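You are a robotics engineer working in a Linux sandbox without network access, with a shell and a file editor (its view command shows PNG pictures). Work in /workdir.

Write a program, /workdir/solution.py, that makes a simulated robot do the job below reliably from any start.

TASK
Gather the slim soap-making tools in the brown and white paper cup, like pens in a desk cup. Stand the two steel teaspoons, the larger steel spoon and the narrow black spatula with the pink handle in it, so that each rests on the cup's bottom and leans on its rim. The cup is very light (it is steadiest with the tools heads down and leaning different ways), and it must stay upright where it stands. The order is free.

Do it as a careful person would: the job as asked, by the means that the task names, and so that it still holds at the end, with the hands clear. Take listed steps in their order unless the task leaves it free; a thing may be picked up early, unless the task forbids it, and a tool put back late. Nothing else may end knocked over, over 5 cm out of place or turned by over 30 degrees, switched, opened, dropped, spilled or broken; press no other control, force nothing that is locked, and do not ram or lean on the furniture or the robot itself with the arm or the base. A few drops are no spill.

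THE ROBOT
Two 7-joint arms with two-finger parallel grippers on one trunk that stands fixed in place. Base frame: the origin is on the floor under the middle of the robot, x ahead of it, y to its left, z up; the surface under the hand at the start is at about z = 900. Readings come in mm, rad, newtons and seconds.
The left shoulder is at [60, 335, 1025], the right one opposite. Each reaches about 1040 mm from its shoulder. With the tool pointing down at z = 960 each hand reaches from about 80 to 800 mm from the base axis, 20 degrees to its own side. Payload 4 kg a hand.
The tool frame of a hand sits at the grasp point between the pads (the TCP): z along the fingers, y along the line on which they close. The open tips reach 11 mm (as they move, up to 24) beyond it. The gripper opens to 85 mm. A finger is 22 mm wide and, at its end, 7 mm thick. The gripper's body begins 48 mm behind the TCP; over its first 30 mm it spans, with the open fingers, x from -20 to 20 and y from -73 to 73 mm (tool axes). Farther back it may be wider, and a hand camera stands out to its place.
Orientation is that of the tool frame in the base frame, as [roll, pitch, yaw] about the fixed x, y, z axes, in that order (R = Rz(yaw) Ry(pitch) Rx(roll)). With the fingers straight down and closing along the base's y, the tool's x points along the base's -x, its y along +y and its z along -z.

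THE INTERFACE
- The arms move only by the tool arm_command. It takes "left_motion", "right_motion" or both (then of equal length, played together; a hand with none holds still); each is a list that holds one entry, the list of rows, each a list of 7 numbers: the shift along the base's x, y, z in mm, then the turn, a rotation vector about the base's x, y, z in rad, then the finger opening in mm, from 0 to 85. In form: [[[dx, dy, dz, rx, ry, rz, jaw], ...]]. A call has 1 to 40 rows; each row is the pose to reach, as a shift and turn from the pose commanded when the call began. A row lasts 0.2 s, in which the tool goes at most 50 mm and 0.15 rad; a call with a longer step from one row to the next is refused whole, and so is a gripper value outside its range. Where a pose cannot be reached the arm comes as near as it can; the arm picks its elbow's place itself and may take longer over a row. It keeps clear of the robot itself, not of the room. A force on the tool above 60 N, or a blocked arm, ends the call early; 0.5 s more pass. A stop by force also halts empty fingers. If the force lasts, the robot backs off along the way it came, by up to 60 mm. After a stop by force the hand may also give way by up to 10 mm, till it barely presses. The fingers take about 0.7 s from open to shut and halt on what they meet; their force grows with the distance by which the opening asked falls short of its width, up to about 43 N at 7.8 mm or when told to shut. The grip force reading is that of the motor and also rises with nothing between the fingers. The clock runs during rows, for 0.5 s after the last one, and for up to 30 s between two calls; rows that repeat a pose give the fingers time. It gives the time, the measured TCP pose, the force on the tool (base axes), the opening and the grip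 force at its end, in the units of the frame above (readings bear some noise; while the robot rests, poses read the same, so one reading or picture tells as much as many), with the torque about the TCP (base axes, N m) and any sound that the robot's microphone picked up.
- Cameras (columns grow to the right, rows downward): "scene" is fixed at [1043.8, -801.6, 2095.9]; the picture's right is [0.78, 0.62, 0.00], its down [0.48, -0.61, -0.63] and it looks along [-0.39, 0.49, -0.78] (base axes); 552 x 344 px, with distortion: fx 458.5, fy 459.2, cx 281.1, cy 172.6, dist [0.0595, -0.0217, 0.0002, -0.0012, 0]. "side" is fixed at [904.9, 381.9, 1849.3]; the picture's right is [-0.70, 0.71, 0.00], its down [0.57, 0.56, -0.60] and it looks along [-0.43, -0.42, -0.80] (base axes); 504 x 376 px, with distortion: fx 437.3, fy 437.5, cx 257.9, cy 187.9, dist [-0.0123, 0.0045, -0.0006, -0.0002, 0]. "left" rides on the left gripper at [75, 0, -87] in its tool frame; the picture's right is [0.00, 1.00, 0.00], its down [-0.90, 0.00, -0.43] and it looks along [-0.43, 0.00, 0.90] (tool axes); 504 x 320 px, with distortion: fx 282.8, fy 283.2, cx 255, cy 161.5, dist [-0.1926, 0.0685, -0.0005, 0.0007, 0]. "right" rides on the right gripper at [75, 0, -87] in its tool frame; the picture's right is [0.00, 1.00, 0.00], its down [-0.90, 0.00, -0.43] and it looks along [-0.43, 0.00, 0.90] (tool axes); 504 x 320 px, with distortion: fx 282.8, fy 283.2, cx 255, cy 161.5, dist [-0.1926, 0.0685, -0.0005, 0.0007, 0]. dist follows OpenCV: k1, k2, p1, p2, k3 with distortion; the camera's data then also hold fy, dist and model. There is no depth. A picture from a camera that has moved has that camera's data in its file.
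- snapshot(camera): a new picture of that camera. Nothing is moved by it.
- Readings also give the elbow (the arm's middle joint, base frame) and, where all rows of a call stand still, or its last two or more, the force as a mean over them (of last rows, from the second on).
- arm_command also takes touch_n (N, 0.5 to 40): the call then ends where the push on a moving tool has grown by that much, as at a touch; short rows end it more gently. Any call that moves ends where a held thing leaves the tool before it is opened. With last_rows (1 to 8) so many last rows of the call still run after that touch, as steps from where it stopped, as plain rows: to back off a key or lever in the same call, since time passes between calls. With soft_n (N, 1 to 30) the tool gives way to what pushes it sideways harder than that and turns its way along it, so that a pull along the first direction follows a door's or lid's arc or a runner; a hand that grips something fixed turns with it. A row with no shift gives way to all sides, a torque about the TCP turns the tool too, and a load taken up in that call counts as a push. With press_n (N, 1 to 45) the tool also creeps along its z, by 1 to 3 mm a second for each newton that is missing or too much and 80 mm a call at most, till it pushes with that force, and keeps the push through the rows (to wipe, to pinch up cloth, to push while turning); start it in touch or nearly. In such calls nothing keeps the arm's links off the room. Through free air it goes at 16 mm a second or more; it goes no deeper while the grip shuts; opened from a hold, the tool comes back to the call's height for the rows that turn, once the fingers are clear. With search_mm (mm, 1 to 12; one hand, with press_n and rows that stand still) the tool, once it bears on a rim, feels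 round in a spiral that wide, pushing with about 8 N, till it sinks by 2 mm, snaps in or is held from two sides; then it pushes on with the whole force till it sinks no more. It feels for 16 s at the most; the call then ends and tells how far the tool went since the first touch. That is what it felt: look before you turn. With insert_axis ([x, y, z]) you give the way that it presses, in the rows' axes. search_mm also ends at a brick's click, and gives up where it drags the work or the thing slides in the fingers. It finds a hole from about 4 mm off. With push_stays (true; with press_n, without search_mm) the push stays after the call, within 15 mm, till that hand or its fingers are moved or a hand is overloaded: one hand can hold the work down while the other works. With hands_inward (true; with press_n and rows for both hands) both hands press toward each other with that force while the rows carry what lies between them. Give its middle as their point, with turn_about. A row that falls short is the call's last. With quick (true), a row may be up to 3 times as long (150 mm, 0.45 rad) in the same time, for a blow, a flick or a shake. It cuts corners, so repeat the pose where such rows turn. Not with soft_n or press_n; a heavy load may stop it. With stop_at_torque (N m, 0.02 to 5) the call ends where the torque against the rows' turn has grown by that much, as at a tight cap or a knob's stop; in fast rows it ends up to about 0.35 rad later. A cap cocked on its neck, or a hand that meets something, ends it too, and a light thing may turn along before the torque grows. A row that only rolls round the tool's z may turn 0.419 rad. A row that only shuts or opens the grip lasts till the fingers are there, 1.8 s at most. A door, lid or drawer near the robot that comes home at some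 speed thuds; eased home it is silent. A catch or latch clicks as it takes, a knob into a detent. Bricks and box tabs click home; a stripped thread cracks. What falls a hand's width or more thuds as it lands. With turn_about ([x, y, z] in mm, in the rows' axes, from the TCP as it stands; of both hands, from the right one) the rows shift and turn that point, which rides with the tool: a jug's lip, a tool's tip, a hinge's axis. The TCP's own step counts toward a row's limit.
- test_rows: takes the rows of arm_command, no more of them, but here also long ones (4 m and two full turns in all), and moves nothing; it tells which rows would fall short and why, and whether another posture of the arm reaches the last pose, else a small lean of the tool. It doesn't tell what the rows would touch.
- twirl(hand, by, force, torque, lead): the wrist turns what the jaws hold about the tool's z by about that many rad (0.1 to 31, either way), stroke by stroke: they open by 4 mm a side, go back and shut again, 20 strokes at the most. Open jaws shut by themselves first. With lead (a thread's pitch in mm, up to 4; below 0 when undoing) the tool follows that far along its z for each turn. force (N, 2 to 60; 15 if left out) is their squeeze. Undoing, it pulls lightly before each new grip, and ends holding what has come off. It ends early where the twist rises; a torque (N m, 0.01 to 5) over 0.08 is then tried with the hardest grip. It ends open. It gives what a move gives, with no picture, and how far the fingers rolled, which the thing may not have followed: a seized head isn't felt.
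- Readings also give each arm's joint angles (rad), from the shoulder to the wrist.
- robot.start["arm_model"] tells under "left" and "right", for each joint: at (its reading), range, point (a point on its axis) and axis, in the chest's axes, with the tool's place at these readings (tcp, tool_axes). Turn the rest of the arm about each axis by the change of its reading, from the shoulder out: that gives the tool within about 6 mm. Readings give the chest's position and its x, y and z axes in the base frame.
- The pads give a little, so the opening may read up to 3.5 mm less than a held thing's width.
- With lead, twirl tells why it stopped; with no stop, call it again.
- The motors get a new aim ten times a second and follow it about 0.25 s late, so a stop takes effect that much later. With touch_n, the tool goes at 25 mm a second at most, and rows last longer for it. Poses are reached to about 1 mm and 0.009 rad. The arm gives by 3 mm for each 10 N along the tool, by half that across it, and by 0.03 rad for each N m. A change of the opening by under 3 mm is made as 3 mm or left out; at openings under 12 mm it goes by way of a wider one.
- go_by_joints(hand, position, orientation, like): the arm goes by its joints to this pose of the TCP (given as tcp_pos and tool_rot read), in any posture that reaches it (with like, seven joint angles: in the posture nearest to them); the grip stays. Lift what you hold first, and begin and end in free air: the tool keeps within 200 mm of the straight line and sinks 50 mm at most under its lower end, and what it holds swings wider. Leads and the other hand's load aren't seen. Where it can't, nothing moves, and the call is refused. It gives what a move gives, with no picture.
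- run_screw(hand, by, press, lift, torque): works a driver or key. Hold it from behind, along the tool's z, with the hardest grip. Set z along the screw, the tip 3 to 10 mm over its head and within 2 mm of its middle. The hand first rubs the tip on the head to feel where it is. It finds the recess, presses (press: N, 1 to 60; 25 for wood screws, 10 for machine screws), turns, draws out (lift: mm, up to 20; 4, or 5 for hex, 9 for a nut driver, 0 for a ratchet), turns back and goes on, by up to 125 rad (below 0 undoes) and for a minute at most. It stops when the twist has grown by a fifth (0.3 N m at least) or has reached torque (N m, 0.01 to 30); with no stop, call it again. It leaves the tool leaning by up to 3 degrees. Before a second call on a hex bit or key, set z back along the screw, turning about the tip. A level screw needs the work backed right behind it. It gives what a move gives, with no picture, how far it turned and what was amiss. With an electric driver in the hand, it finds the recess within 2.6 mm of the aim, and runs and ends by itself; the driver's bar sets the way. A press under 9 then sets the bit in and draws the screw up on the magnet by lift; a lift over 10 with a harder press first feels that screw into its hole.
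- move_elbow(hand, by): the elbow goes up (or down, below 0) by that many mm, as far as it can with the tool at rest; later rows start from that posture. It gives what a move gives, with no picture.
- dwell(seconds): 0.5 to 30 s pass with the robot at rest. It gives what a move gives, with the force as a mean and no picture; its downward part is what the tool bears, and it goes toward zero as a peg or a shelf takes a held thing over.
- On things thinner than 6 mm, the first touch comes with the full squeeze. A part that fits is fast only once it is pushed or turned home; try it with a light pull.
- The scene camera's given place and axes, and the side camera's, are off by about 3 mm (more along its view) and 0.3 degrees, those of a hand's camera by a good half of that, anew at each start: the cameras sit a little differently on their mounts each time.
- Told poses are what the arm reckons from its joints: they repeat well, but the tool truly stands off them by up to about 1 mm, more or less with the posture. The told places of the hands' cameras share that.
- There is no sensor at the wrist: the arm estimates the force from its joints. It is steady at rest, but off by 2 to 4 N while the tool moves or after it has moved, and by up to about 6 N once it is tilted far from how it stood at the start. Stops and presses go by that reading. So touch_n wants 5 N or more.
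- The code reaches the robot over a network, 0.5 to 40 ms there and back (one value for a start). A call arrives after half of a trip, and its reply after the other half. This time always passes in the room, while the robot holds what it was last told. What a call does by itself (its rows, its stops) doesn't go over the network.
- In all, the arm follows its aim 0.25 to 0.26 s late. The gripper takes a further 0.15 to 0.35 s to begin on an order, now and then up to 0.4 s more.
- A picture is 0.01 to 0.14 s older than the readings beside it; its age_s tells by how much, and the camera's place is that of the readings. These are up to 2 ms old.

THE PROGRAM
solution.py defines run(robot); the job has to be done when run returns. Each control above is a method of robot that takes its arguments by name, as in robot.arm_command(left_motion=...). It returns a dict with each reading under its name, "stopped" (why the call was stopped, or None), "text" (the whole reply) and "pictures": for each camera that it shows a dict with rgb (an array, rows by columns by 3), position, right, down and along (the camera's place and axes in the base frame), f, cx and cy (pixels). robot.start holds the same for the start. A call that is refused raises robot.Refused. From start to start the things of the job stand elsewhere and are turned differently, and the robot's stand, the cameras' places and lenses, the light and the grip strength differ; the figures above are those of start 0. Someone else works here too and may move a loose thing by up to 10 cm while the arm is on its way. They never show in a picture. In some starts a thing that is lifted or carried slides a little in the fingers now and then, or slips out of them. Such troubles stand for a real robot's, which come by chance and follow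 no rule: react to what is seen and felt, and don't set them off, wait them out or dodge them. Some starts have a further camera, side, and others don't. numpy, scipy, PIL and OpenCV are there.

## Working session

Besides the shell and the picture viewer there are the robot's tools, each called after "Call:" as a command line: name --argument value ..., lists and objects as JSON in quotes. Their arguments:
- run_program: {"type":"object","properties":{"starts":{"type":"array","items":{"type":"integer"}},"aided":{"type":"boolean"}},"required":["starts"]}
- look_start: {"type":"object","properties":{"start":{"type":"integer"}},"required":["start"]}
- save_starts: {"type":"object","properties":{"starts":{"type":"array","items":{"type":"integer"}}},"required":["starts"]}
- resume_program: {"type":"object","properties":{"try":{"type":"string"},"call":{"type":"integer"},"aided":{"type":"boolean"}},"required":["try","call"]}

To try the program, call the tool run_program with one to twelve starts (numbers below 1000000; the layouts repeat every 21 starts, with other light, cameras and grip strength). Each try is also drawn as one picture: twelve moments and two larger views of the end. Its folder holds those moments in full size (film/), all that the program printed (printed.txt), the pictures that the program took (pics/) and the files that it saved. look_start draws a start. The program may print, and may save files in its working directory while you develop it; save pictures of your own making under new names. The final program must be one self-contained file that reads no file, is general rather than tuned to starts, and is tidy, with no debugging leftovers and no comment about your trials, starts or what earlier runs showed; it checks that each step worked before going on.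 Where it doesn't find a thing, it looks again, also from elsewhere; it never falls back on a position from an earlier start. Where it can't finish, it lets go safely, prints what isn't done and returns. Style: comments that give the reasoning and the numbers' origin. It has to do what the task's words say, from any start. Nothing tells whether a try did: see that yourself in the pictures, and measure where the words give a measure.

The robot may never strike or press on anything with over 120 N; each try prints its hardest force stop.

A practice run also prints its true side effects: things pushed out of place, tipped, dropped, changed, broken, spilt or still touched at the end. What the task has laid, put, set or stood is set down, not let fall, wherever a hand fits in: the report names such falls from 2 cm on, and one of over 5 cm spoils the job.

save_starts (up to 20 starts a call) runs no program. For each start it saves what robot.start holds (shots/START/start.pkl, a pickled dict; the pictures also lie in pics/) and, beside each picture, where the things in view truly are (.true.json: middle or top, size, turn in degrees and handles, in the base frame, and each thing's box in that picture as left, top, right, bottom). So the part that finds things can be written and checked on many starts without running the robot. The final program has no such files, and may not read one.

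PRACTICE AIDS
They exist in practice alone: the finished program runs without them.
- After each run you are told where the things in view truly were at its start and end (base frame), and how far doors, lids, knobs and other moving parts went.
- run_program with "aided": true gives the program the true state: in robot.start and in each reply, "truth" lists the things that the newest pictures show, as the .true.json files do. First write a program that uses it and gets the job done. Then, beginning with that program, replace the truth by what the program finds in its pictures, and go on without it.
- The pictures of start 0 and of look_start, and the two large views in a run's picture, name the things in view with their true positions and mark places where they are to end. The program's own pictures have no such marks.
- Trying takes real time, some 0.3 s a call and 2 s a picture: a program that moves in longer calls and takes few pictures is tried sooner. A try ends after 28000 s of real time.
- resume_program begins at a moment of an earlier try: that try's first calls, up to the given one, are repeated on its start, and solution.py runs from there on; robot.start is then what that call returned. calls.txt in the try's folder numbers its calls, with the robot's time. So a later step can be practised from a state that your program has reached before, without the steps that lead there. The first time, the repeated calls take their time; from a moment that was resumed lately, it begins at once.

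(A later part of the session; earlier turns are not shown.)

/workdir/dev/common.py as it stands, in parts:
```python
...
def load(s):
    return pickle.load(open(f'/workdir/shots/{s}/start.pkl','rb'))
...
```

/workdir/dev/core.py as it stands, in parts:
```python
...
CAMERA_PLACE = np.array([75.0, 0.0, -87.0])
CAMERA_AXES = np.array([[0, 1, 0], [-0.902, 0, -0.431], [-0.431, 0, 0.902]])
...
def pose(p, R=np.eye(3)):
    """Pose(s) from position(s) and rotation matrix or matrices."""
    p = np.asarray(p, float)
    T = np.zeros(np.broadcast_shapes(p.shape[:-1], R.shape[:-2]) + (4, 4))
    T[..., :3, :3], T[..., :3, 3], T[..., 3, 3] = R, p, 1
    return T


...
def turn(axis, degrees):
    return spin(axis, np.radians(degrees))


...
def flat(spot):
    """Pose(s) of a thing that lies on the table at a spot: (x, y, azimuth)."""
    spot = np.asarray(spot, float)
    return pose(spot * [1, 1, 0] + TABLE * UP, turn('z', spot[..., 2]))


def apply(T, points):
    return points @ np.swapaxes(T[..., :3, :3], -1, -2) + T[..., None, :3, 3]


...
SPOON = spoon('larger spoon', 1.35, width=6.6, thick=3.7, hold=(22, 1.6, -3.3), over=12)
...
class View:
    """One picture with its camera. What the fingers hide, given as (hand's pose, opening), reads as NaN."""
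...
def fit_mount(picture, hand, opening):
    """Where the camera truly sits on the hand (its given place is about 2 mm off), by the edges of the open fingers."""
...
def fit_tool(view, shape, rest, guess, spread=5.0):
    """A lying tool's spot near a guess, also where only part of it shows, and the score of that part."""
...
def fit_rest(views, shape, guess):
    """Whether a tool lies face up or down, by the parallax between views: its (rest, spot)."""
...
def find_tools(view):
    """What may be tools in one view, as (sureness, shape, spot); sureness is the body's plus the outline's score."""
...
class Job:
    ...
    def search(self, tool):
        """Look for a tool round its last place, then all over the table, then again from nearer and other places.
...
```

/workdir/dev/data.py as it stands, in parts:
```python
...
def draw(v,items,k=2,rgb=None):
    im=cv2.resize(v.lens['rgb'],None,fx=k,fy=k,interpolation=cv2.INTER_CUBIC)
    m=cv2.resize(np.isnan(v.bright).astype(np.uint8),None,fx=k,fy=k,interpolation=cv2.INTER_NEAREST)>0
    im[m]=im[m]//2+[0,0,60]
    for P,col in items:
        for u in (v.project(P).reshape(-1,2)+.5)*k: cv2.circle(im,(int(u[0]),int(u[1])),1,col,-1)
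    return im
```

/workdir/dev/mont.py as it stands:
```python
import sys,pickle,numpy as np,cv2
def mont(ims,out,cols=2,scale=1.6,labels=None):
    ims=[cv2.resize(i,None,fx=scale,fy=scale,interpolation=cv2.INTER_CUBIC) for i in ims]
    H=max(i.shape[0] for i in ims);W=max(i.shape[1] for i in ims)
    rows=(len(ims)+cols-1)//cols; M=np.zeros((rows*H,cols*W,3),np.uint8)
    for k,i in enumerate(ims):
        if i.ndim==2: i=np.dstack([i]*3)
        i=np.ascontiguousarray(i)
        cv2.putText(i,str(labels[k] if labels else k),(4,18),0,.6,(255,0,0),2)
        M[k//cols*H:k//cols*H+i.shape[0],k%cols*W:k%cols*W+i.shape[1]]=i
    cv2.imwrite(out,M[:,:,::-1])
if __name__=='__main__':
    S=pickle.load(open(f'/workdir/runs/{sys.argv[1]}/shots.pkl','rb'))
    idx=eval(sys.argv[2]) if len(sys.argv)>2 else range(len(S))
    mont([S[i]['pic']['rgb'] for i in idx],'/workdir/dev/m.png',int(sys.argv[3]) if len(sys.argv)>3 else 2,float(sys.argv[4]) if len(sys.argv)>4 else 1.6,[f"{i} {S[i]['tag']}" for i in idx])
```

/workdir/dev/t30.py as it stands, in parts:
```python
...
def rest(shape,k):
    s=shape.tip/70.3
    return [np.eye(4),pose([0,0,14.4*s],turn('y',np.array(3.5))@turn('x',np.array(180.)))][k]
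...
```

Call:
run_program --starts '[105,106,107,108,109,110,111,112,113,114,115,116]'

```text
start 105: the program ran to its end; ended at 613 s after 352 calls; force stops 0; side effects: none; picture: runs/026_start105/film.png
truly, at the start (base frame, mm): mica spoon middle [499.0, 267.0, 907.0], turned 177.0 degrees; teaspoon middle [585.0, 158.0, 907.0], turned 9.0 degrees; spoon middle [559.0, -403.0, 909.0], turned 58.0 degrees; silicone spatula middle [848.0, -112.0, 904.0], turned 54.0 degrees; used paper cup middle [483.0, 6.0, 956.0], turned 163.0 degrees; digital scale tare button middle [694.0, 380.0, 919.0], slid to -0.0 (shut 0.0, open 2.0)
truly, at the end (base frame, mm): mica spoon middle [498.0, -21.0, 974.0], turned 110.0 degrees; teaspoon middle [480.0, -20.0, 973.0], turned 102.0 degrees; spoon middle [502.0, 39.0, 996.0], turned -136.0 degrees; silicone spatula middle [453.0, 22.0, 1019.0], turned 163.0 degrees; used paper cup middle [485.0, 7.0, 956.0], turned 163.0 degrees; nozzle cap middle [704.0, -632.0, 1061.0], turned -70.0 degrees; titanium dioxide bottle middle [704.0, -632.0, 975.0], turned -70.0 degrees; digital scale tare button middle [694.0, 380.0, 919.0], slid to -0.0 (shut 0.0, open 2.0)
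truly, parts that move: digital scale tare button slides from 0 (shut) to 2 (open) mm: -0 at the start, -0 to -0 on the way, -0 at the end; timer dial turns from 0 (shut) to 355 (open) degrees: 0 at the start, 0 to 0 on the way, 0 at the end
the teaspoon slipped out of the fingers
the teaspoon is no longer where it was
the fingers did not close on the handle of the teaspoon
the teaspoon slipped out of the fingers
the teaspoon slipped out of the fingers
the teaspoon slipped out of the fingers
the teaspoon slipped out of the fingers

start 106: the program ran to its end; ended at 475 s after 247 calls; force stops 0; side effects: none; picture: runs/026_start106/film.png
truly, at the start (base frame, mm): mica spoon middle [517.0, 379.0, 907.0], turned -85.0 degrees; used cup top [646.0, 147.0, 905.0], turned -11.0 degrees; teaspoon middle [417.0, 54.0, 907.0], turned 20.0 degrees; spoon middle [633.0, -13.0, 909.0], turned 31.0 degrees; silicone spatula middle [885.0, -26.0, 904.0], turned -13.0 degrees; used paper cup middle [646.0, 147.0, 956.0], turned -11.0 degrees; digital scale tare button middle [644.0, 430.0, 919.0], slid to -0.0 (shut 0.0, open 2.0)
truly, at the end (base frame, mm): mica spoon middle [656.0, 123.0, 973.0], turned 112.0 degrees; teaspoon middle [675.0, 139.0, 974.0], turned -179.0 degrees; spoon middle [639.0, 183.0, 996.0], turned -87.0 degrees; silicone spatula middle [612.0, 136.0, 1017.0], turned -156.0 degrees; used paper cup middle [646.0, 147.0, 956.0], turned -11.0 degrees; nozzle cap middle [654.0, -582.0, 1061.0], turned -70.0 degrees; titanium dioxide bottle middle [654.0, -582.0, 975.0], turned -70.0 degrees; digital scale tare button middle [644.0, 430.0, 919.0], slid to -0.0 (shut 0.0, open 2.0)
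truly, parts that move: digital scale tare button slides from 0 (shut) to 2 (open) mm: -0 at the start, -0 to -0 on the way, -0 at the end; timer dial turns from 0 (shut) to 355 (open) degrees: 0 at the start, 0 to 0 on the way, 0 at the end
the teaspoon slipped out of the fingers

start 107: the program ran to its end; ended at 464 s after 251 calls; force stops 0; side effects: none; picture: runs/026_start107/film.png
truly, at the start (base frame, mm): mica spoon middle [490.0, 205.0, 907.0], turned -55.0 degrees; used cup top [751.0, 51.0, 905.0], turned 125.0 degrees; teaspoon middle [538.0, -66.0, 907.0], turned 138.0 degrees; spoon middle [516.0, -242.0, 909.0], turned 99.0 degrees; silicone spatula middle [683.0, -236.0, 904.0], turned 153.0 degrees; used paper cup middle [751.0, 51.0, 956.0], turned 125.0 degrees
truly, at the end (base frame, mm): mica spoon middle [765.0, 30.0, 972.0], turned 146.0 degrees; used cup top [751.0, 52.0, 905.0], turned 126.0 degrees; teaspoon middle [779.0, 41.0, 974.0], turned 162.0 degrees; spoon middle [742.0, 88.0, 996.0], turned -79.0 degrees; silicone spatula middle [717.0, 42.0, 1019.0], turned -156.0 degrees; used paper cup middle [751.0, 52.0, 956.0], turned 126.0 degrees; nozzle cap middle [704.0, -632.0, 1061.0], turned -70.0 degrees; titanium dioxide bottle middle [704.0, -632.0, 975.0], turned -70.0 degrees
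truly, parts that move: digital scale tare button slides from 0 (shut) to 2 (open) mm: -0 at the start, -0 to -0 on the way, -0 at the end; timer dial turns from 0 (shut) to 355 (open) degrees: 0 at the start, 0 to 0 on the way, 0 at the end
the teaspoon slipped out of the fingers
the teaspoon slipped out of the fingers

start 108: the program ran to its end; ended at 405 s after 207 calls; force stops 0; side effects: none; picture: runs/026_start108/film.png
truly, at the start (base frame, mm): mica spoon middle [669.0, -6.0, 907.0], turned -7.0 degrees; used cup top [886.0, 0.0, 905.0], turned -123.0 degrees; teaspoon middle [629.0, 86.0, 907.0], turned -16.0 degrees; spoon middle [606.0, -186.0, 909.0], turned -173.0 degrees; silicone spatula middle [610.0, -323.0, 904.0], turned 149.0 degrees; used paper cup middle [886.0, 0.0, 956.0], turned -123.0 degrees
truly, at the end (base frame, mm): mica spoon middle [878.0, -25.0, 972.0], turned 101.0 degrees; used cup top [886.0, 0.0, 905.0], turned -123.0 degrees; teaspoon middle [898.0, -27.0, 974.0], turned 131.0 degrees; spoon middle [908.0, 29.0, 996.0], turned -133.0 degrees; silicone spatula middle [855.0, 18.0, 1017.0], turned 153.0 degrees; used paper cup middle [886.0, 0.0, 956.0], turned -123.0 degrees; nozzle cap middle [754.0, -582.0, 1061.0], turned -70.0 degrees
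truly, parts that move: digital scale tare button slides from 0 (shut) to 2 (open) mm: -0 at the start, -0 to -0 on the way, -0 at the end; timer dial turns from 0 (shut) to 355 (open) degrees: 0 at the start, 0 to 0 on the way, 0 at the end

start 109: the program ran to its end; ended at 402 s after 219 calls; force stops 0; side effects: none; picture: runs/026_start109/film.png
truly, at the start (base frame, mm): mica spoon middle [559.0, 190.0, 907.0], turned 153.0 degrees; used cup top [745.0, -60.0, 905.0], turned 106.0 degrees; teaspoon middle [511.0, -87.0, 907.0], turned 89.0 degrees; spoon middle [623.0, -424.0, 909.0], turned -124.0 degrees; silicone spatula middle [751.0, -234.0, 904.0], turned 16.0 degrees; used paper cup middle [745.0, -60.0, 956.0], turned 106.0 degrees
truly, at the end (base frame, mm): mica spoon middle [762.0, -83.0, 974.0], turned 144.0 degrees; teaspoon middle [740.0, -85.0, 972.0], turned 101.0 degrees; spoon middle [763.0, -27.0, 996.0], turned -131.0 degrees; silicone spatula middle [711.0, -46.0, 1018.0], turned 164.0 degrees; used paper cup middle [744.0, -59.0, 956.0], turned 105.0 degrees; nozzle cap middle [754.0, -632.0, 1061.0], turned -70.0 degrees
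truly, parts that move: digital scale tare button slides from 0 (shut) to 2 (open) mm: -0 at the start, -0 to -0 on the way, -0 at the end; timer dial turns from 0 (shut) to 355 (open) degrees: 0 at the start, 0 to 0 on the way, 0 at the end
the larger spoon is no longer where it was

start 110: the program ran to its end; ended at 422 s after 213 calls; force stops 0; side effects: none; picture: runs/026_start110/film.png
truly, at the start (base frame, mm): mica spoon middle [519.0, 142.0, 907.0], turned -33.0 degrees; used cup top [597.0, -102.0, 905.0], turned 135.0 degrees; teaspoon middle [558.0, 23.0, 907.0], turned -162.0 degrees; spoon middle [544.0, -281.0, 909.0], turned 179.0 degrees; silicone spatula middle [813.0, -139.0, 904.0], turned 30.0 degrees; used paper cup middle [597.0, -102.0, 956.0], turned 135.0 degrees; digital scale middle [730.0, 435.0, 909.0], turned -90.0 degrees
truly, at the end (base frame, mm): mica spoon middle [609.0, -128.0, 974.0], turned 134.0 degrees; teaspoon middle [590.0, -128.0, 973.0], turned 106.0 degrees; spoon middle [620.0, -73.0, 996.0], turned -138.0 degrees; silicone spatula middle [568.0, -82.0, 1018.0], turned 153.0 degrees; used paper cup middle [597.0, -101.0, 956.0], turned 135.0 degrees; nozzle cap middle [654.0, -632.0, 1061.0], turned -70.0 degrees; titanium dioxide bottle middle [654.0, -632.0, 975.0], turned -70.0 degrees
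truly, parts that move: digital scale tare button slides from 0 (shut) to 2 (open) mm: -0 at the start, -0 to -0 on the way, -0 at the end; timer dial turns from 0 (shut) to 355 (open) degrees: 0 at the start, 0 to 0 on the way, 0 at the end

start 111: the program ran to its end; ended at 652 s after 357 calls; force stops 0; side effects: none; picture: runs/026_start111/film.png
truly, at the start (base frame, mm): mica spoon middle [742.0, 211.0, 907.0], turned -2.0 degrees; used cup top [619.0, 70.0, 905.0], turned 85.0 degrees; teaspoon middle [553.0, 265.0, 907.0], turned 69.0 degrees; spoon middle [431.0, 50.0, 909.0], turned -135.0 degrees; silicone spatula middle [706.0, -147.0, 904.0], turned 174.0 degrees; used paper cup middle [619.0, 70.0, 956.0], turned 85.0 degrees
truly, at the end (base frame, mm): mica spoon middle [605.0, 48.0, 972.0], turned 83.0 degrees; teaspoon middle [626.0, 41.0, 973.0], turned 127.0 degrees; spoon middle [648.0, 94.0, 996.0], turned -145.0 degrees; silicone spatula middle [592.0, 93.0, 1017.0], turned 142.0 degrees; used paper cup middle [619.0, 70.0, 956.0], turned 85.0 degrees; nozzle cap middle [704.0, -532.0, 1061.0], turned -70.0 degrees; titanium dioxide bottle middle [704.0, -532.0, 975.0], turned -70.0 degrees; digital scale tare button middle [694.0, 480.0, 919.0], slid to -0.0 (shut 0.0, open 2.0)
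truly, parts that move: digital scale tare button slides from 0 (shut) to 2 (open) mm: -0 at the start, -0 to -0 on the way, -0 at the end; timer dial turns from 0 (shut) to 355 (open) degrees: 0 at the start, 0 to 0 on the way, 0 at the end
the left arm fell short of a pose by 14 mm and 0.02 rad
the teaspoon slipped out of the fingers
the teaspoon slipped out of the fingers
the fingers did not close on the handle of the teaspoon

start 112: the program ran to its end; ended at 486 s after 241 calls; force stops 0; side effects: none; picture: runs/026_start112/film.png
truly, at the start (base frame, mm): mica spoon middle [387.0, 193.0, 907.0], turned -160.0 degrees; used cup top [750.0, -26.0, 905.0], turned 177.0 degrees; teaspoon middle [641.0, 115.0, 907.0], turned -51.0 degrees; spoon middle [522.0, -41.0, 909.0], turned 40.0 degrees; silicone spatula middle [414.0, -420.0, 904.0], turned -128.0 degrees; used paper cup middle [750.0, -26.0, 956.0], turned 177.0 degrees
truly, at the end (base frame, mm): mica spoon middle [760.0, -52.0, 973.0], turned 136.0 degrees; used cup top [750.0, -25.0, 905.0], turned 177.0 degrees; teaspoon middle [739.0, -49.0, 972.0], turned 90.0 degrees; spoon middle [778.0, -1.0, 996.0], turned -146.0 degrees; silicone spatula middle [723.0, -2.0, 1018.0], turned 144.0 degrees; used paper cup middle [750.0, -25.0, 956.0], turned 177.0 degrees; nozzle cap middle [654.0, -632.0, 1061.0], turned -70.0 degrees; titanium dioxide bottle middle [654.0, -632.0, 975.0], turned -70.0 degrees; digital scale tare button middle [644.0, 380.0, 919.0], slid to -0.0 (shut 0.0, open 2.0)
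truly, parts that move: digital scale tare button slides from 0 (shut) to 2 (open) mm: -0 at the start, -0 to -0 on the way, -0 at the end; timer dial turns from 0 (shut) to 355 (open) degrees: 0 at the start, 0 to 0 on the way, 0 at the end
Not done: the cup is not seen standing upright.

start 113: the program ran to its end; ended at 413 s after 207 calls; force stops 0; side effects: none; picture: runs/026_start113/film.png
truly, at the start (base frame, mm): mica spoon middle [541.0, 135.0, 907.0], turned 69.0 degrees; used cup top [675.0, 99.0, 905.0], turned -40.0 degrees; teaspoon middle [476.0, 309.0, 907.0], turned -31.0 degrees; spoon middle [549.0, -51.0, 909.0], turned 85.0 degrees; silicone spatula middle [891.0, -44.0, 904.0], turned -6.0 degrees; used paper cup middle [675.0, 99.0, 956.0], turned -40.0 degrees
truly, at the end (base frame, mm): mica spoon middle [685.0, 71.0, 973.0], turned 131.0 degrees; used cup top [676.0, 100.0, 905.0], turned -41.0 degrees; teaspoon middle [662.0, 77.0, 972.0], turned 85.0 degrees; spoon middle [704.0, 124.0, 996.0], turned -151.0 degrees; silicone spatula middle [649.0, 123.0, 1018.0], turned 143.0 degrees; used paper cup middle [676.0, 100.0, 956.0], turned -41.0 degrees; nozzle cap middle [704.0, -532.0, 1061.0], turned -70.0 degrees; titanium dioxide bottle middle [704.0, -532.0, 975.0], turned -70.0 degrees; digital scale tare button middle [694.0, 480.0, 919.0], slid to -0.0 (shut 0.0, open 2.0)
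truly, parts that move: digital scale tare button slides from 0 (shut) to 2 (open) mm: -0 at the start, -0 to -0 on the way, -0 at the end; timer dial turns from 0 (shut) to 355 (open) degrees: 0 at the start, 0 to 0 on the way, 0 at the end

start 114: the program ran to its end; ended at 393 s after 204 calls; force stops 0; side effects: none; picture: runs/026_start114/film.png
truly, at the start (base frame, mm): mica spoon middle [629.0, 338.0, 907.0], turned 109.0 degrees; used cup top [783.0, 165.0, 905.0], turned -65.0 degrees; teaspoon middle [410.0, 134.0, 907.0], turned -79.0 degrees; spoon middle [730.0, -41.0, 909.0], turned 177.0 degrees; silicone spatula middle [583.0, -346.0, 904.0], turned -96.0 degrees; used paper cup middle [783.0, 165.0, 956.0], turned -65.0 degrees
truly, at the end (base frame, mm): mica spoon middle [800.0, 144.0, 972.0], turned 154.0 degrees; used cup top [783.0, 165.0, 905.0], turned -65.0 degrees; teaspoon middle [812.0, 156.0, 974.0], turned -179.0 degrees; spoon middle [776.0, 201.0, 996.0], turned -90.0 degrees; silicone spatula middle [749.0, 154.0, 1019.0], turned -158.0 degrees; used paper cup middle [783.0, 165.0, 956.0], turned -65.0 degrees; nozzle cap middle [704.0, -532.0, 1061.0], turned -70.0 degrees; titanium dioxide bottle middle [704.0, -532.0, 975.0], turned -70.0 degrees
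truly, parts that move: digital scale tare button slides from 0 (shut) to 2 (open) mm: -0 at the start, -0 to -0 on the way, -0 at the end; timer dial turns from 0 (shut) to 355 (open) degrees: 0 at the start, 0 to 0 on the way, 0 at the end

start 115: the program ran to its end; ended at 610 s after 388 calls; force stops 0; side effects: none; picture: runs/026_start115/film.png
truly, at the start (base frame, mm): mica spoon middle [452.0, 221.0, 907.0], turned 148.0 degrees; used cup top [540.0, -69.0, 905.0], turned 81.0 degrees; teaspoon middle [430.0, 42.0, 907.0], turned 102.0 degrees; spoon middle [445.0, -357.0, 909.0], turned 148.0 degrees; silicone spatula middle [616.0, -171.0, 904.0], turned -170.0 degrees; used paper cup middle [540.0, -69.0, 956.0], turned 81.0 degrees; nozzle cap middle [654.0, -582.0, 1061.0], turned -70.0 degrees
truly, at the end (base frame, mm): mica spoon middle [549.0, -97.0, 974.0], turned 128.0 degrees; used cup top [540.0, -69.0, 905.0], turned 81.0 degrees; teaspoon middle [531.0, -94.0, 972.0], turned 99.0 degrees; spoon middle [557.0, -37.0, 995.0], turned -136.0 degrees; silicone spatula middle [514.0, -44.0, 1018.0], turned 143.0 degrees; used paper cup middle [540.0, -69.0, 956.0], turned 81.0 degrees; nozzle cap middle [654.0, -582.0, 1061.0], turned -70.0 degrees; titanium dioxide bottle middle [654.0, -582.0, 975.0], turned -70.0 degrees; digital scale tare button middle [644.0, 430.0, 919.0], slid to -0.0 (shut 0.0, open 2.0)
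truly, parts that move: digital scale tare button slides from 0 (shut) to 2 (open) mm: -0 at the start, -0 to -0 on the way, -0 at the end; timer dial turns from 0 (shut) to 355 (open) degrees: 0 at the start, 0 to 0 on the way, 0 at the end
the larger spoon slipped out of the fingers
the larger spoon has turned on edge in the fingers
the larger spoon slipped out of the fingers
the larger spoon does not keep still
the larger spoon does not keep still

start 116: the program ran to its end; ended at 459 s after 222 calls; force stops 0; side effects: none; picture: runs/026_start116/film.png
truly, at the start (base frame, mm): mica spoon middle [566.0, 249.0, 907.0], turned -144.0 degrees; used cup top [607.0, 8.0, 905.0], turned -63.0 degrees; teaspoon middle [431.0, 17.0, 907.0], turned 176.0 degrees; spoon middle [530.0, -379.0, 909.0], turned -165.0 degrees; silicone spatula middle [718.0, -184.0, 904.0], turned -64.0 degrees; used paper cup middle [607.0, 8.0, 956.0], turned -63.0 degrees
truly, at the end (base frame, mm): mica spoon middle [626.0, -14.0, 973.0], turned 109.0 degrees; used cup top [607.0, 8.0, 905.0], turned -63.0 degrees; teaspoon middle [614.0, -17.0, 972.0], turned 134.0 degrees; spoon middle [619.0, 43.0, 996.0], turned -118.0 degrees; silicone spatula middle [642.0, 4.0, 1016.0], turned -6.0 degrees; used paper cup middle [607.0, 8.0, 956.0], turned -63.0 degrees; nozzle cap middle [704.0, -632.0, 1061.0], turned -70.0 degrees; digital scale tare button middle [694.0, 380.0, 919.0], slid to -0.0 (shut 0.0, open 2.0); titanium dioxide bottle middle [704.0, -632.0, 975.0], turned -70.0 degrees
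truly, parts that move: digital scale tare button slides from 0 (shut) to 2 (open) mm: -0 at the start, -0 to -0 on the way, -0 at the end; timer dial turns from 0 (shut) to 355 (open) degrees: 0 at the start, 0 to 0 on the way, 0 at the end
```

View /workdir/runs/026_start112/film.png

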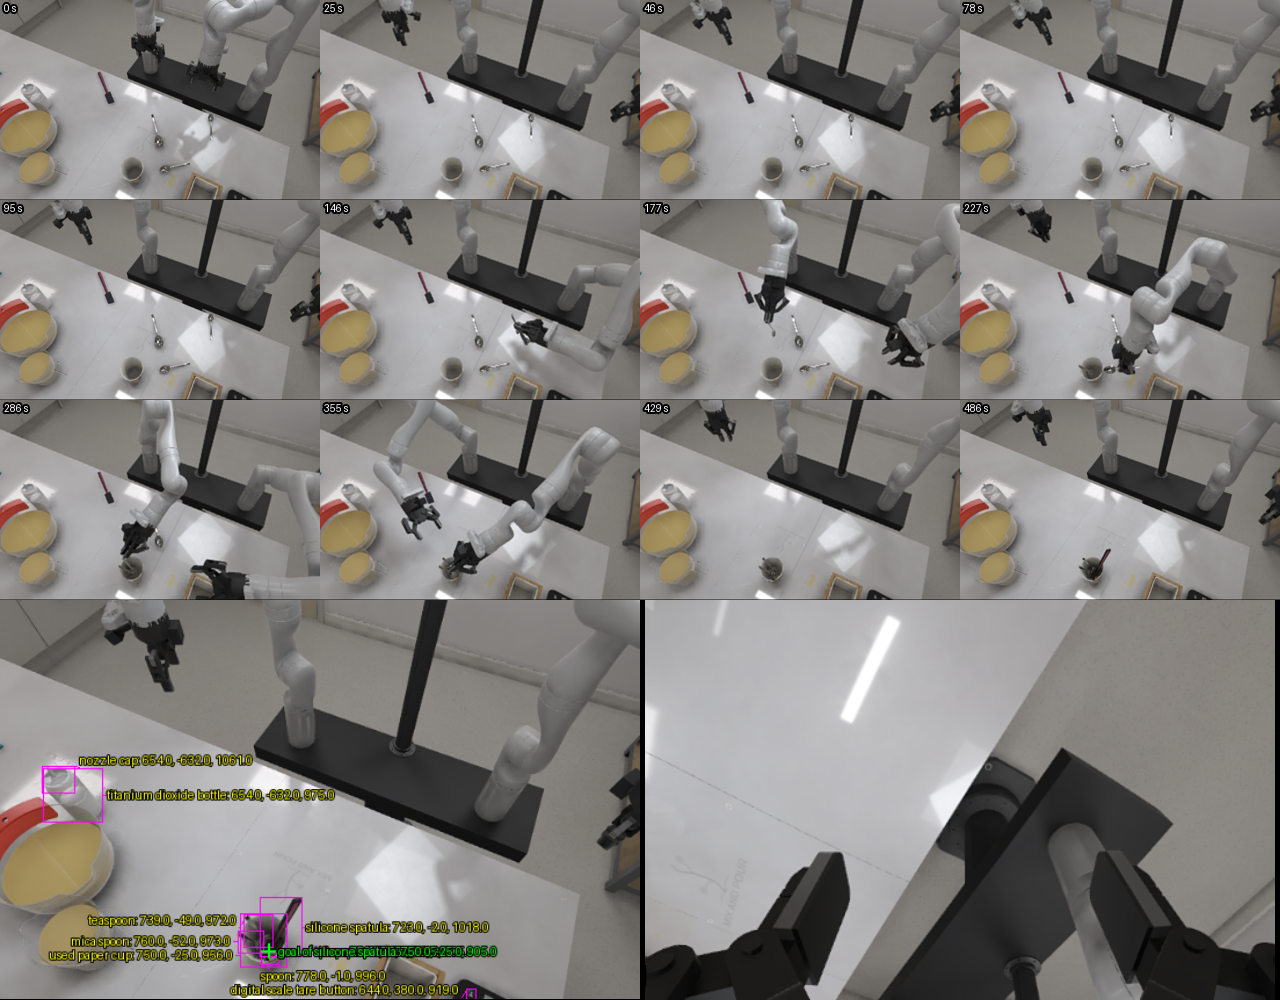

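```bash
cd /workdir/runs; ls 026_start115 026_start115/pics | head -20; ls 026_start115/pics | wc -l; head -5 026_start115/calls.txt | cut -c1-200; ls 026_start112/pics | tail -6; cat 026_start115/pics/$(ls 026_start115/pics | grep json | tail -20 | head -1)
```

```text
026_start115:
calls.txt
film
film.png
pics
printed.txt
solution.py

026_start115/pics:
000_left.json
000_left.png
000_right.json
000_right.png
000_scene.json
000_scene.png
000_side.json
000_side.png
005_left.json
005_left.png
008_left.json
238
1 2.5 s go_by_joints
2 6.7 s go_by_joints
3 10.9 s go_by_joints
4 10.9 s snapshot
5 13.0 s go_by_joints
271_right.json
271_right.png
277_scene.json
277_scene.png
278_side.json
278_side.png
{"position": [600.9, 138.7, 1059.3], "right": [0.4732, -0.8809, 0.0006], "down": [-0.8029, -0.431, 0.4117], "along": [-0.3625, -0.1954, -0.9113], "f": 282.8, "cx": 255.0, "cy": 161.5, "fy": 283.2, "dist": [-0.1926, 0.0685, -0.0005, 0.0007, 0], "model": "radial", "age_s": 0.039}
```

```bash
cd /workdir/dev; python3 - <<'E'
import glob,json,numpy as np,cv2
from mont import mont
from PIL import Image
fs=sorted(glob.glob('/workdir/runs/026_start115/pics/*.json'))
L=[]
for f in fs:
    j=json.load(open(f)); n=f.split('/')[-1][:-5]
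    if j['position'][2]<1130 and int(n[:3])>95: L.append((n,np.round(j['position']).astype(int).tolist()))
print(' '.join(f"{n}{p}" for n,p in L).replace(', ',','))
E
```

```text
097_left[443,-25,1058] 099_left[443,-25,1059] 101_left[374,-39,1113] 103_left[444,-25,1018] 106_left[443,-25,1019] 108_left[444,-25,1019] 119_left[474,201,1109] 149_right[502,-389,1058] 151_right[502,-389,1059] 153_right[464,-448,1114] 155_right[502,-390,1020] 157_right[502,-390,1020] 171_right[532,-415,1058] 173_right[532,-415,1058] 175_right[492,-473,1114] 177_right[534,-418,1019] 179_right[534,-418,1020] 203_right[481,44,1043] 206_right[482,45,1042] 208_right[420,78,1097] 210_right[481,44,1004] 212_right[481,44,1004] 214_right[480,43,1042] 216_right[480,43,1042] 218_right[420,79,1097] 220_right[481,43,1002] 222_right[481,42,1003] 224_right[481,42,1003] 226_right[481,43,1041] 229_right[481,43,1041] 231_right[420,78,1096] 233_right[482,43,1004] 235_right[480,43,1004] 237_right[480,43,1042] 239_right[480,43,1042] 241_right[421,79,1096] 243_right[480,44,1004] 245_right[480,44,1004] 260_right[483,44,1041] 263_right[483,44,1041] 265_right[421,78,1097] 267_right[480,44,1003] 269_right[480,44,1004] 271_right[481,43,1041] 273_right[480,43,1042] 275_right[421,77,1098] 277_right[479,43,1002] 279_right[479,43,1003] 281_right[481,43,1042] 283_right[481,43,1042] 285_right[421,78,1097] 288_right[480,45,1002] 290_right[480,45,1003] 292_right[481,45,1042] 294_right[481,45,1042] 296_right[420,79,1097] 298_right[480,43,1003] 300_right[481,43,1003] 313_left[490,60,1059] 315_left[490,60,1059] 317_left[429,95,1113] 319_left[489,59,1019] 321_left[489,59,1019] 344_right[601,139,1059] 346_right[601,138,1059] 348_right[636,77,1114] 350_right[601,139,1020] 352_right[601,139,1020] 361_right[327,121,993] 389_right[708,-152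,1060] 391_right[708,-152,1060] 393_right[720,-219,1114] 395_right[708,-154,1019] 397_right[708,-154,1020] 405_right[331,74,1003]
```

```bash
cd /workdir/dev; python3 - <<'E'
import glob,json,numpy as np,cv2
from mont import mont
from PIL import Image
N=['206_right','208_right','212_right','224_right','300_right','321_left']
mont([np.array(Image.open(f'/workdir/runs/026_start115/pics/{n}.png').convert('RGB')) for n in N],'m.png',3,0.85,N)
E
```

```text
(no output)
```

View /workdir/dev/m.png

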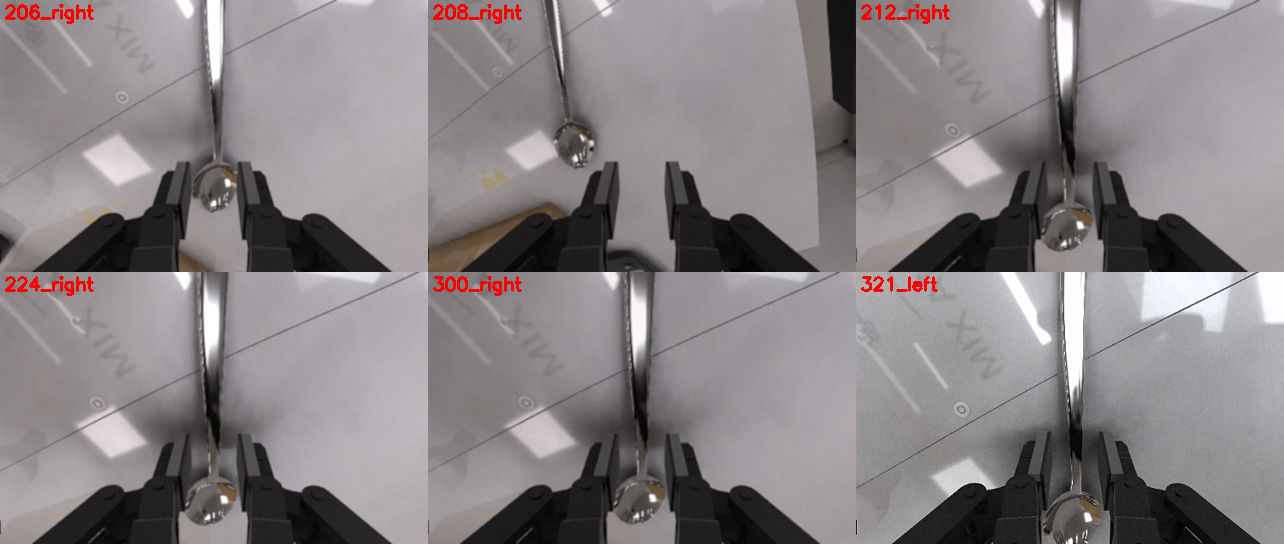

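```bash
cd /workdir/dev; cat > pics.py <<'E'
# views from the pictures that a plain run saved
from data import *
import json; from PIL import Image
def pic(run,n):
    j=json.load(open(f'/workdir/runs/{run}/pics/{n}.json')); j['rgb']=np.array(Image.open(f'/workdir/runs/{run}/pics/{n}.png').convert('RGB')); return j
def hand(j):
    R=Rot.from_matrix(np.array([j['right'],j['down'],j['along']]).T@CAMERA_AXES).as_matrix(); return pose(j['position']-R@CAMERA_PLACE,R)
_m={}
def pview(run,n,opening=26):
    j=pic(run,n); c=n[4:]
    if c not in('left','right'): return View(j)
    if (run,c) not in _m: k=pic(run,'000_'+c); _m[run,c]=fit_mount(k,hand(k),85.1)
    H=hand(j); v=View(j,H,_m[run,c],[(H,opening)]); v.hand=H; return v
E
cat > t42.py <<'E'
from pics import *
run='026_start115'
v=pview(run,'208_right'); F=sorted(find_tools(v),key=lambda f:-f[0]); print([(round(f[0],2),f[1].name,f[2]) for f in F[:3]])
g=[f for f in F if f[1] is SPOON][0][2]; rest=np.eye(4); ims=[]
for a,b,c in(('206','208','212'),('216','218','224'),('229','231','235'),('294','296','300')):
    A,B,C=[pview(run,n+'_right') for n in(a,b,c)]
    g,q=fit_tool(A,SPOON,rest,g); rest,s=fit_rest([B,A],SPOON,g); e,q2=fit_tool(C,SPOON,rest,s)
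    print(g,round(q,2),'rest',round(rest[2,2]),s,'close',e,round(q2,2),'d',turn('z',-s[2])[:2,:2]@(e-s)[:2]); g=e
    if a=='206': ims=[draw(V,[(apply(flat(p)@rest,SPOON.outline),col) for p,col in((s,(0,255,0)),(e,(255,0,0)))])[:,100:750] for V in(B,C)]
mont(ims,'m.png',2,1,['aside','close'])
E
python3 t42.py
```

```text
[(1.12, 'teaspoon', array([537.57, 144.98,  59.9 ])), (0.99, 'teaspoon', array([521.42, 121.38,  63.49])), (0.98, 'larger spoon', array([516.62, 114.81,  61.84]))]
[518.89 117.08  63.1 ] 0.56 rest 1 [520.56 120.9   62.53] close [520.84 117.96  61.71] 0.6 d [-2.48 -1.6 ]
[520.95 119.08  61.49] 0.6 rest 1 [521.02 120.93  62.53] close [520.62 117.95  62.  ] 0.62 d [-2.83 -1.02]
[519.94 118.18  62.07] 0.61 rest 1 [520.74 120.93  62.58] close [518.83 115.26  62.41] 0.65 d [-5.91 -0.91]
[520.05 118.18  62.24] 0.61 rest 1 [521.02 120.96  62.53] close [520.53 117.89  61.98] 0.61 d [-2.95 -0.98]
```

View /workdir/dev/m.png

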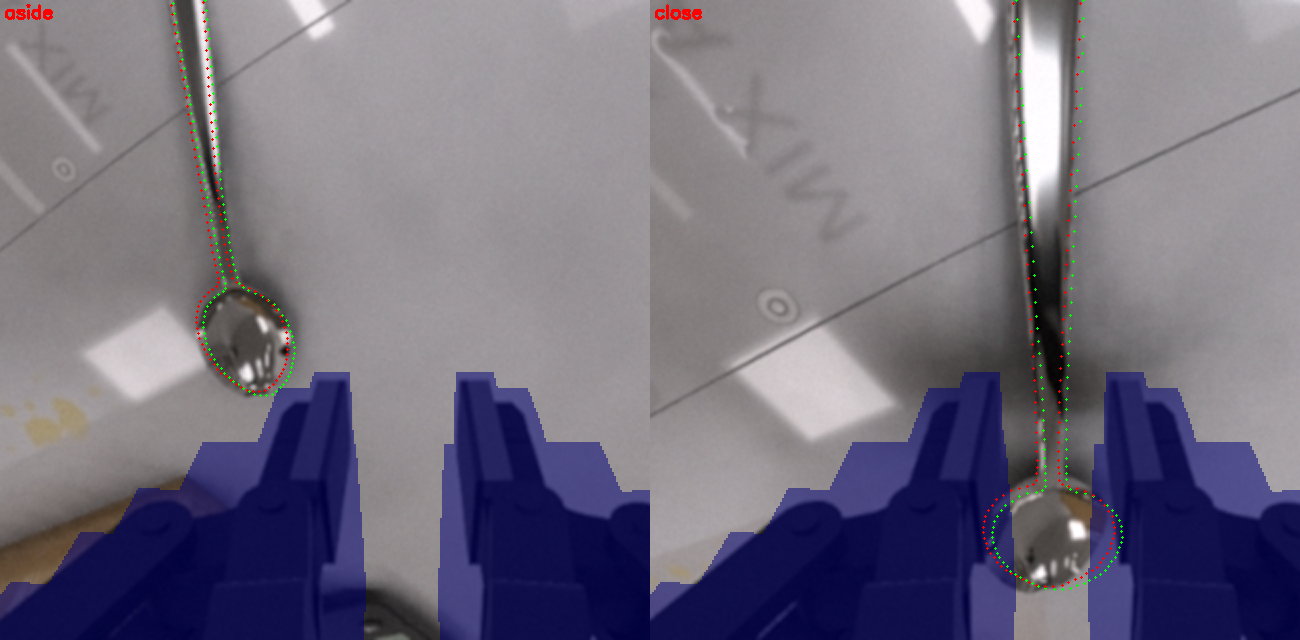

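```bash
cd /workdir/dev; python3 - <<'E'
import glob,re,numpy as np
np.set_printoptions(precision=1,suppress=True,linewidth=200)
R=[]
for d in sorted(glob.glob('/workdir/runs/025*')):
    rest=None
    for l in open(d+'/log.txt'):
        w=l.split()
        if len(w)<2: continue
        if w[1]=='fill': name=w[2]; tilt=int(re.search(r'tilt (-?\d+)',l).group(1))
        if w[1]=='rest' and 'err' in l: rest=np.array(l.split('err [')[1].split(']')[0].split(),float); tt=int(w[4])
        if w[1]=='watch' and 'err [' in l: e=np.array(l.split('err [')[1].split(']')[0].split(),float)
        if w[1]=='touch' and rest is not None: R.append((name,abs(tilt),tt,*rest,*e[:2]))
for n in('teaspoon','larger','spatula'):
    a=np.array([r[1:] for r in R if r[0]==n]); a=a[np.argsort(a[:,0])]; print(n); print(a.T)
E
```

```text
teaspoon
[[ 1.   1.   1.   1.   1.   1.   1.   1.   1.   1.   1.   1.   1.   1.   1.   1.   1.   1.  12.  12.  15.  54. ]
 [ 0.  13.   0.   0.   0.  13.   0.   0.   0.   0.   0.  13.   0.  13.   0.  18.  18.  13.   0.   0.   0.   0. ]
 [-0.8 -0.4  0.2  0.6  0.1 -0.7  0.5 -0.4 -0.5  0.4  0.2 -0.1 -0.9 -0.1  0.4 -2.  -1.   0.4 -0.4  1.3  0.6  1.1]
 [-0.4 -0.6 -0.7 -0.3  0.2  0.9  0.3  0.2  0.3 -0.5  0.3 -1.2  0.6  1.4  0.5  0.5  0.3  1.2  0.3  0.6  0.7 -0.4]
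 [ 0.8 -3.1  0.2 -0.8 -0.4 -2.   0.2 -0.7  0.   0.7  0.8 -2.3 -0.5  0.6  1.3 -1.4 -3.4  1.2  0.3  0.8 -0.6  1.4]
 [ 0.1 -0.1  0.5 -0.4 -0.2  0.7 -0.   0.9  0.8  0.5  0.2  1.   1.   1.8  0.5  1.6  0.1  1.2  0.   0.4  1.4  0. ]]
larger
[[ 1.   1.   1.   1.   1.   1.   1.   1.   1.   1. ]
 [ 0.   0.   0.   0.   0.   0.   4.   0.  14.   0. ]
 [-0.6  0.5  1.5 -0.2 -1.6  0.2  0.2  1.4  0.6  0.1]
 [ 1.4 -0.4 -0.7  0.8 -0.4 -1.4 -1.  -0.4  0.5  0.2]
 [-1.2 -0.4 -0.6 -1.3 -1.6  0.8 -0.4  3.   2.  -0.1]
 [ 1.6  0.2  0.8  0.3  0.2 -1.9 -1.5  0.3  1.2  0.6]]
spatula
[[ 1.   1.   1.   1.   1.   1.  12.  42. ]
 [ 0.   0.   0.   0.   0.   0.   0.   0. ]
 [ 0.8 -1.9 -0.4 -0.6  0.9 -0.9  1.4 -0.5]
 [-0.6 -0.3 -0.2 -0.7 -0.2  0.5 -0.1 -0.5]
 [-0.9 -2.6 -1.9 -2.1 -0.8 -1.   6.5 -0.4]
 [-0.5  0.1 -0.2 -0.6  0.2  0.4  0.3 -0.2]]
```

```bash
cd /workdir/dev; cat > lp.py <<'E'
import glob,json,numpy as np,sys
fs=sorted(glob.glob(f'/workdir/runs/{sys.argv[1]}/pics/*.json')); o=[]
for f in fs:
    j=json.load(open(f)); n=f.split('/')[-1][:-5]
    if int(sys.argv[2])<=int(n[:3])<=int(sys.argv[3]): o.append(n[:5]+str(np.round(j['position']).astype(int).tolist()).replace(', ',','))
print(' '.join(o))
E
python3 lp.py 026_start105 44 150; echo; python3 lp.py 026_start111 85 240
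```

```text
045_l[571,265,1059] 047_l[573,335,1113] 050_l[566,264,1018] 052_l[566,264,1019] 062_l[468,272,1299] 069_l[518,148,1058] 078_l[553,170,1299] 082_l[590,262,1075] 084_l[590,262,1075] 087_l[595,332,1130] 089_l[589,262,1036] 091_l[589,262,1036] 103_l[513,271,1298] 108_l[614,277,1058] 110_l[614,278,1058] 112_l[598,346,1113] 114_l[614,279,1018] 116_l[614,279,1019] 128_l[478,313,1109] 138_l[425,214,1178] 142_l[425,214,1178] 150_l[425,215,1178]

086_l[530,201,1019] 098_l[507,322,1109] 109_l[568,279,1176] 112_l[568,279,1177] 120_l[568,279,1176] 126_r[705,213,1081] 128_r[705,213,1081] 130_r[704,143,1136] 132_r[714,212,1042] 134_r[714,212,1043] 136_r[714,212,1042] 146_r[444,-123,1087] 166_r[498,-70,1299] 171_l[459,-59,1058] 173_l[459,-59,1058] 176_l[442,9,1114] 178_l[460,-60,1019] 180_l[460,-59,1020] 189_r[496,-66,1299] 194_l[412,-56,1059] 196_l[412,-56,1059] 198_l[425,12,1113] 201_l[414,-56,1019] 203_l[414,-56,1020] 213_l[458,-187,1109] 225_r[466,-219,1299] 232_l[589,-160,1085] 234_l[589,-160,1085] 236_l[630,-101,1140] 238_l[588,-159,1044] 240_l[588,-159,1045]
```

```bash
cd /workdir/dev; cat > mp.py <<'E'
import sys,glob,numpy as np
from mont import mont
from PIL import Image
N=[a.split(':') for a in sys.argv[3:]]
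mont([np.array(Image.open(glob.glob(f'/workdir/runs/{r}/pics/{n}*.png')[0]).convert('RGB'))[:320,:504] for r,n in N],'m.png',int(sys.argv[1]),float(sys.argv[2]),[r[-3:]+':'+n for r,n in N])
E
python3 mp.py 3 0.85 026_start105:062 026_start105:069 026_start105:078 026_start105:084 026_start105:091 026_start105:103 026_start111:225 026_start111:236 026_start111:240
```

```text
(no output)
```

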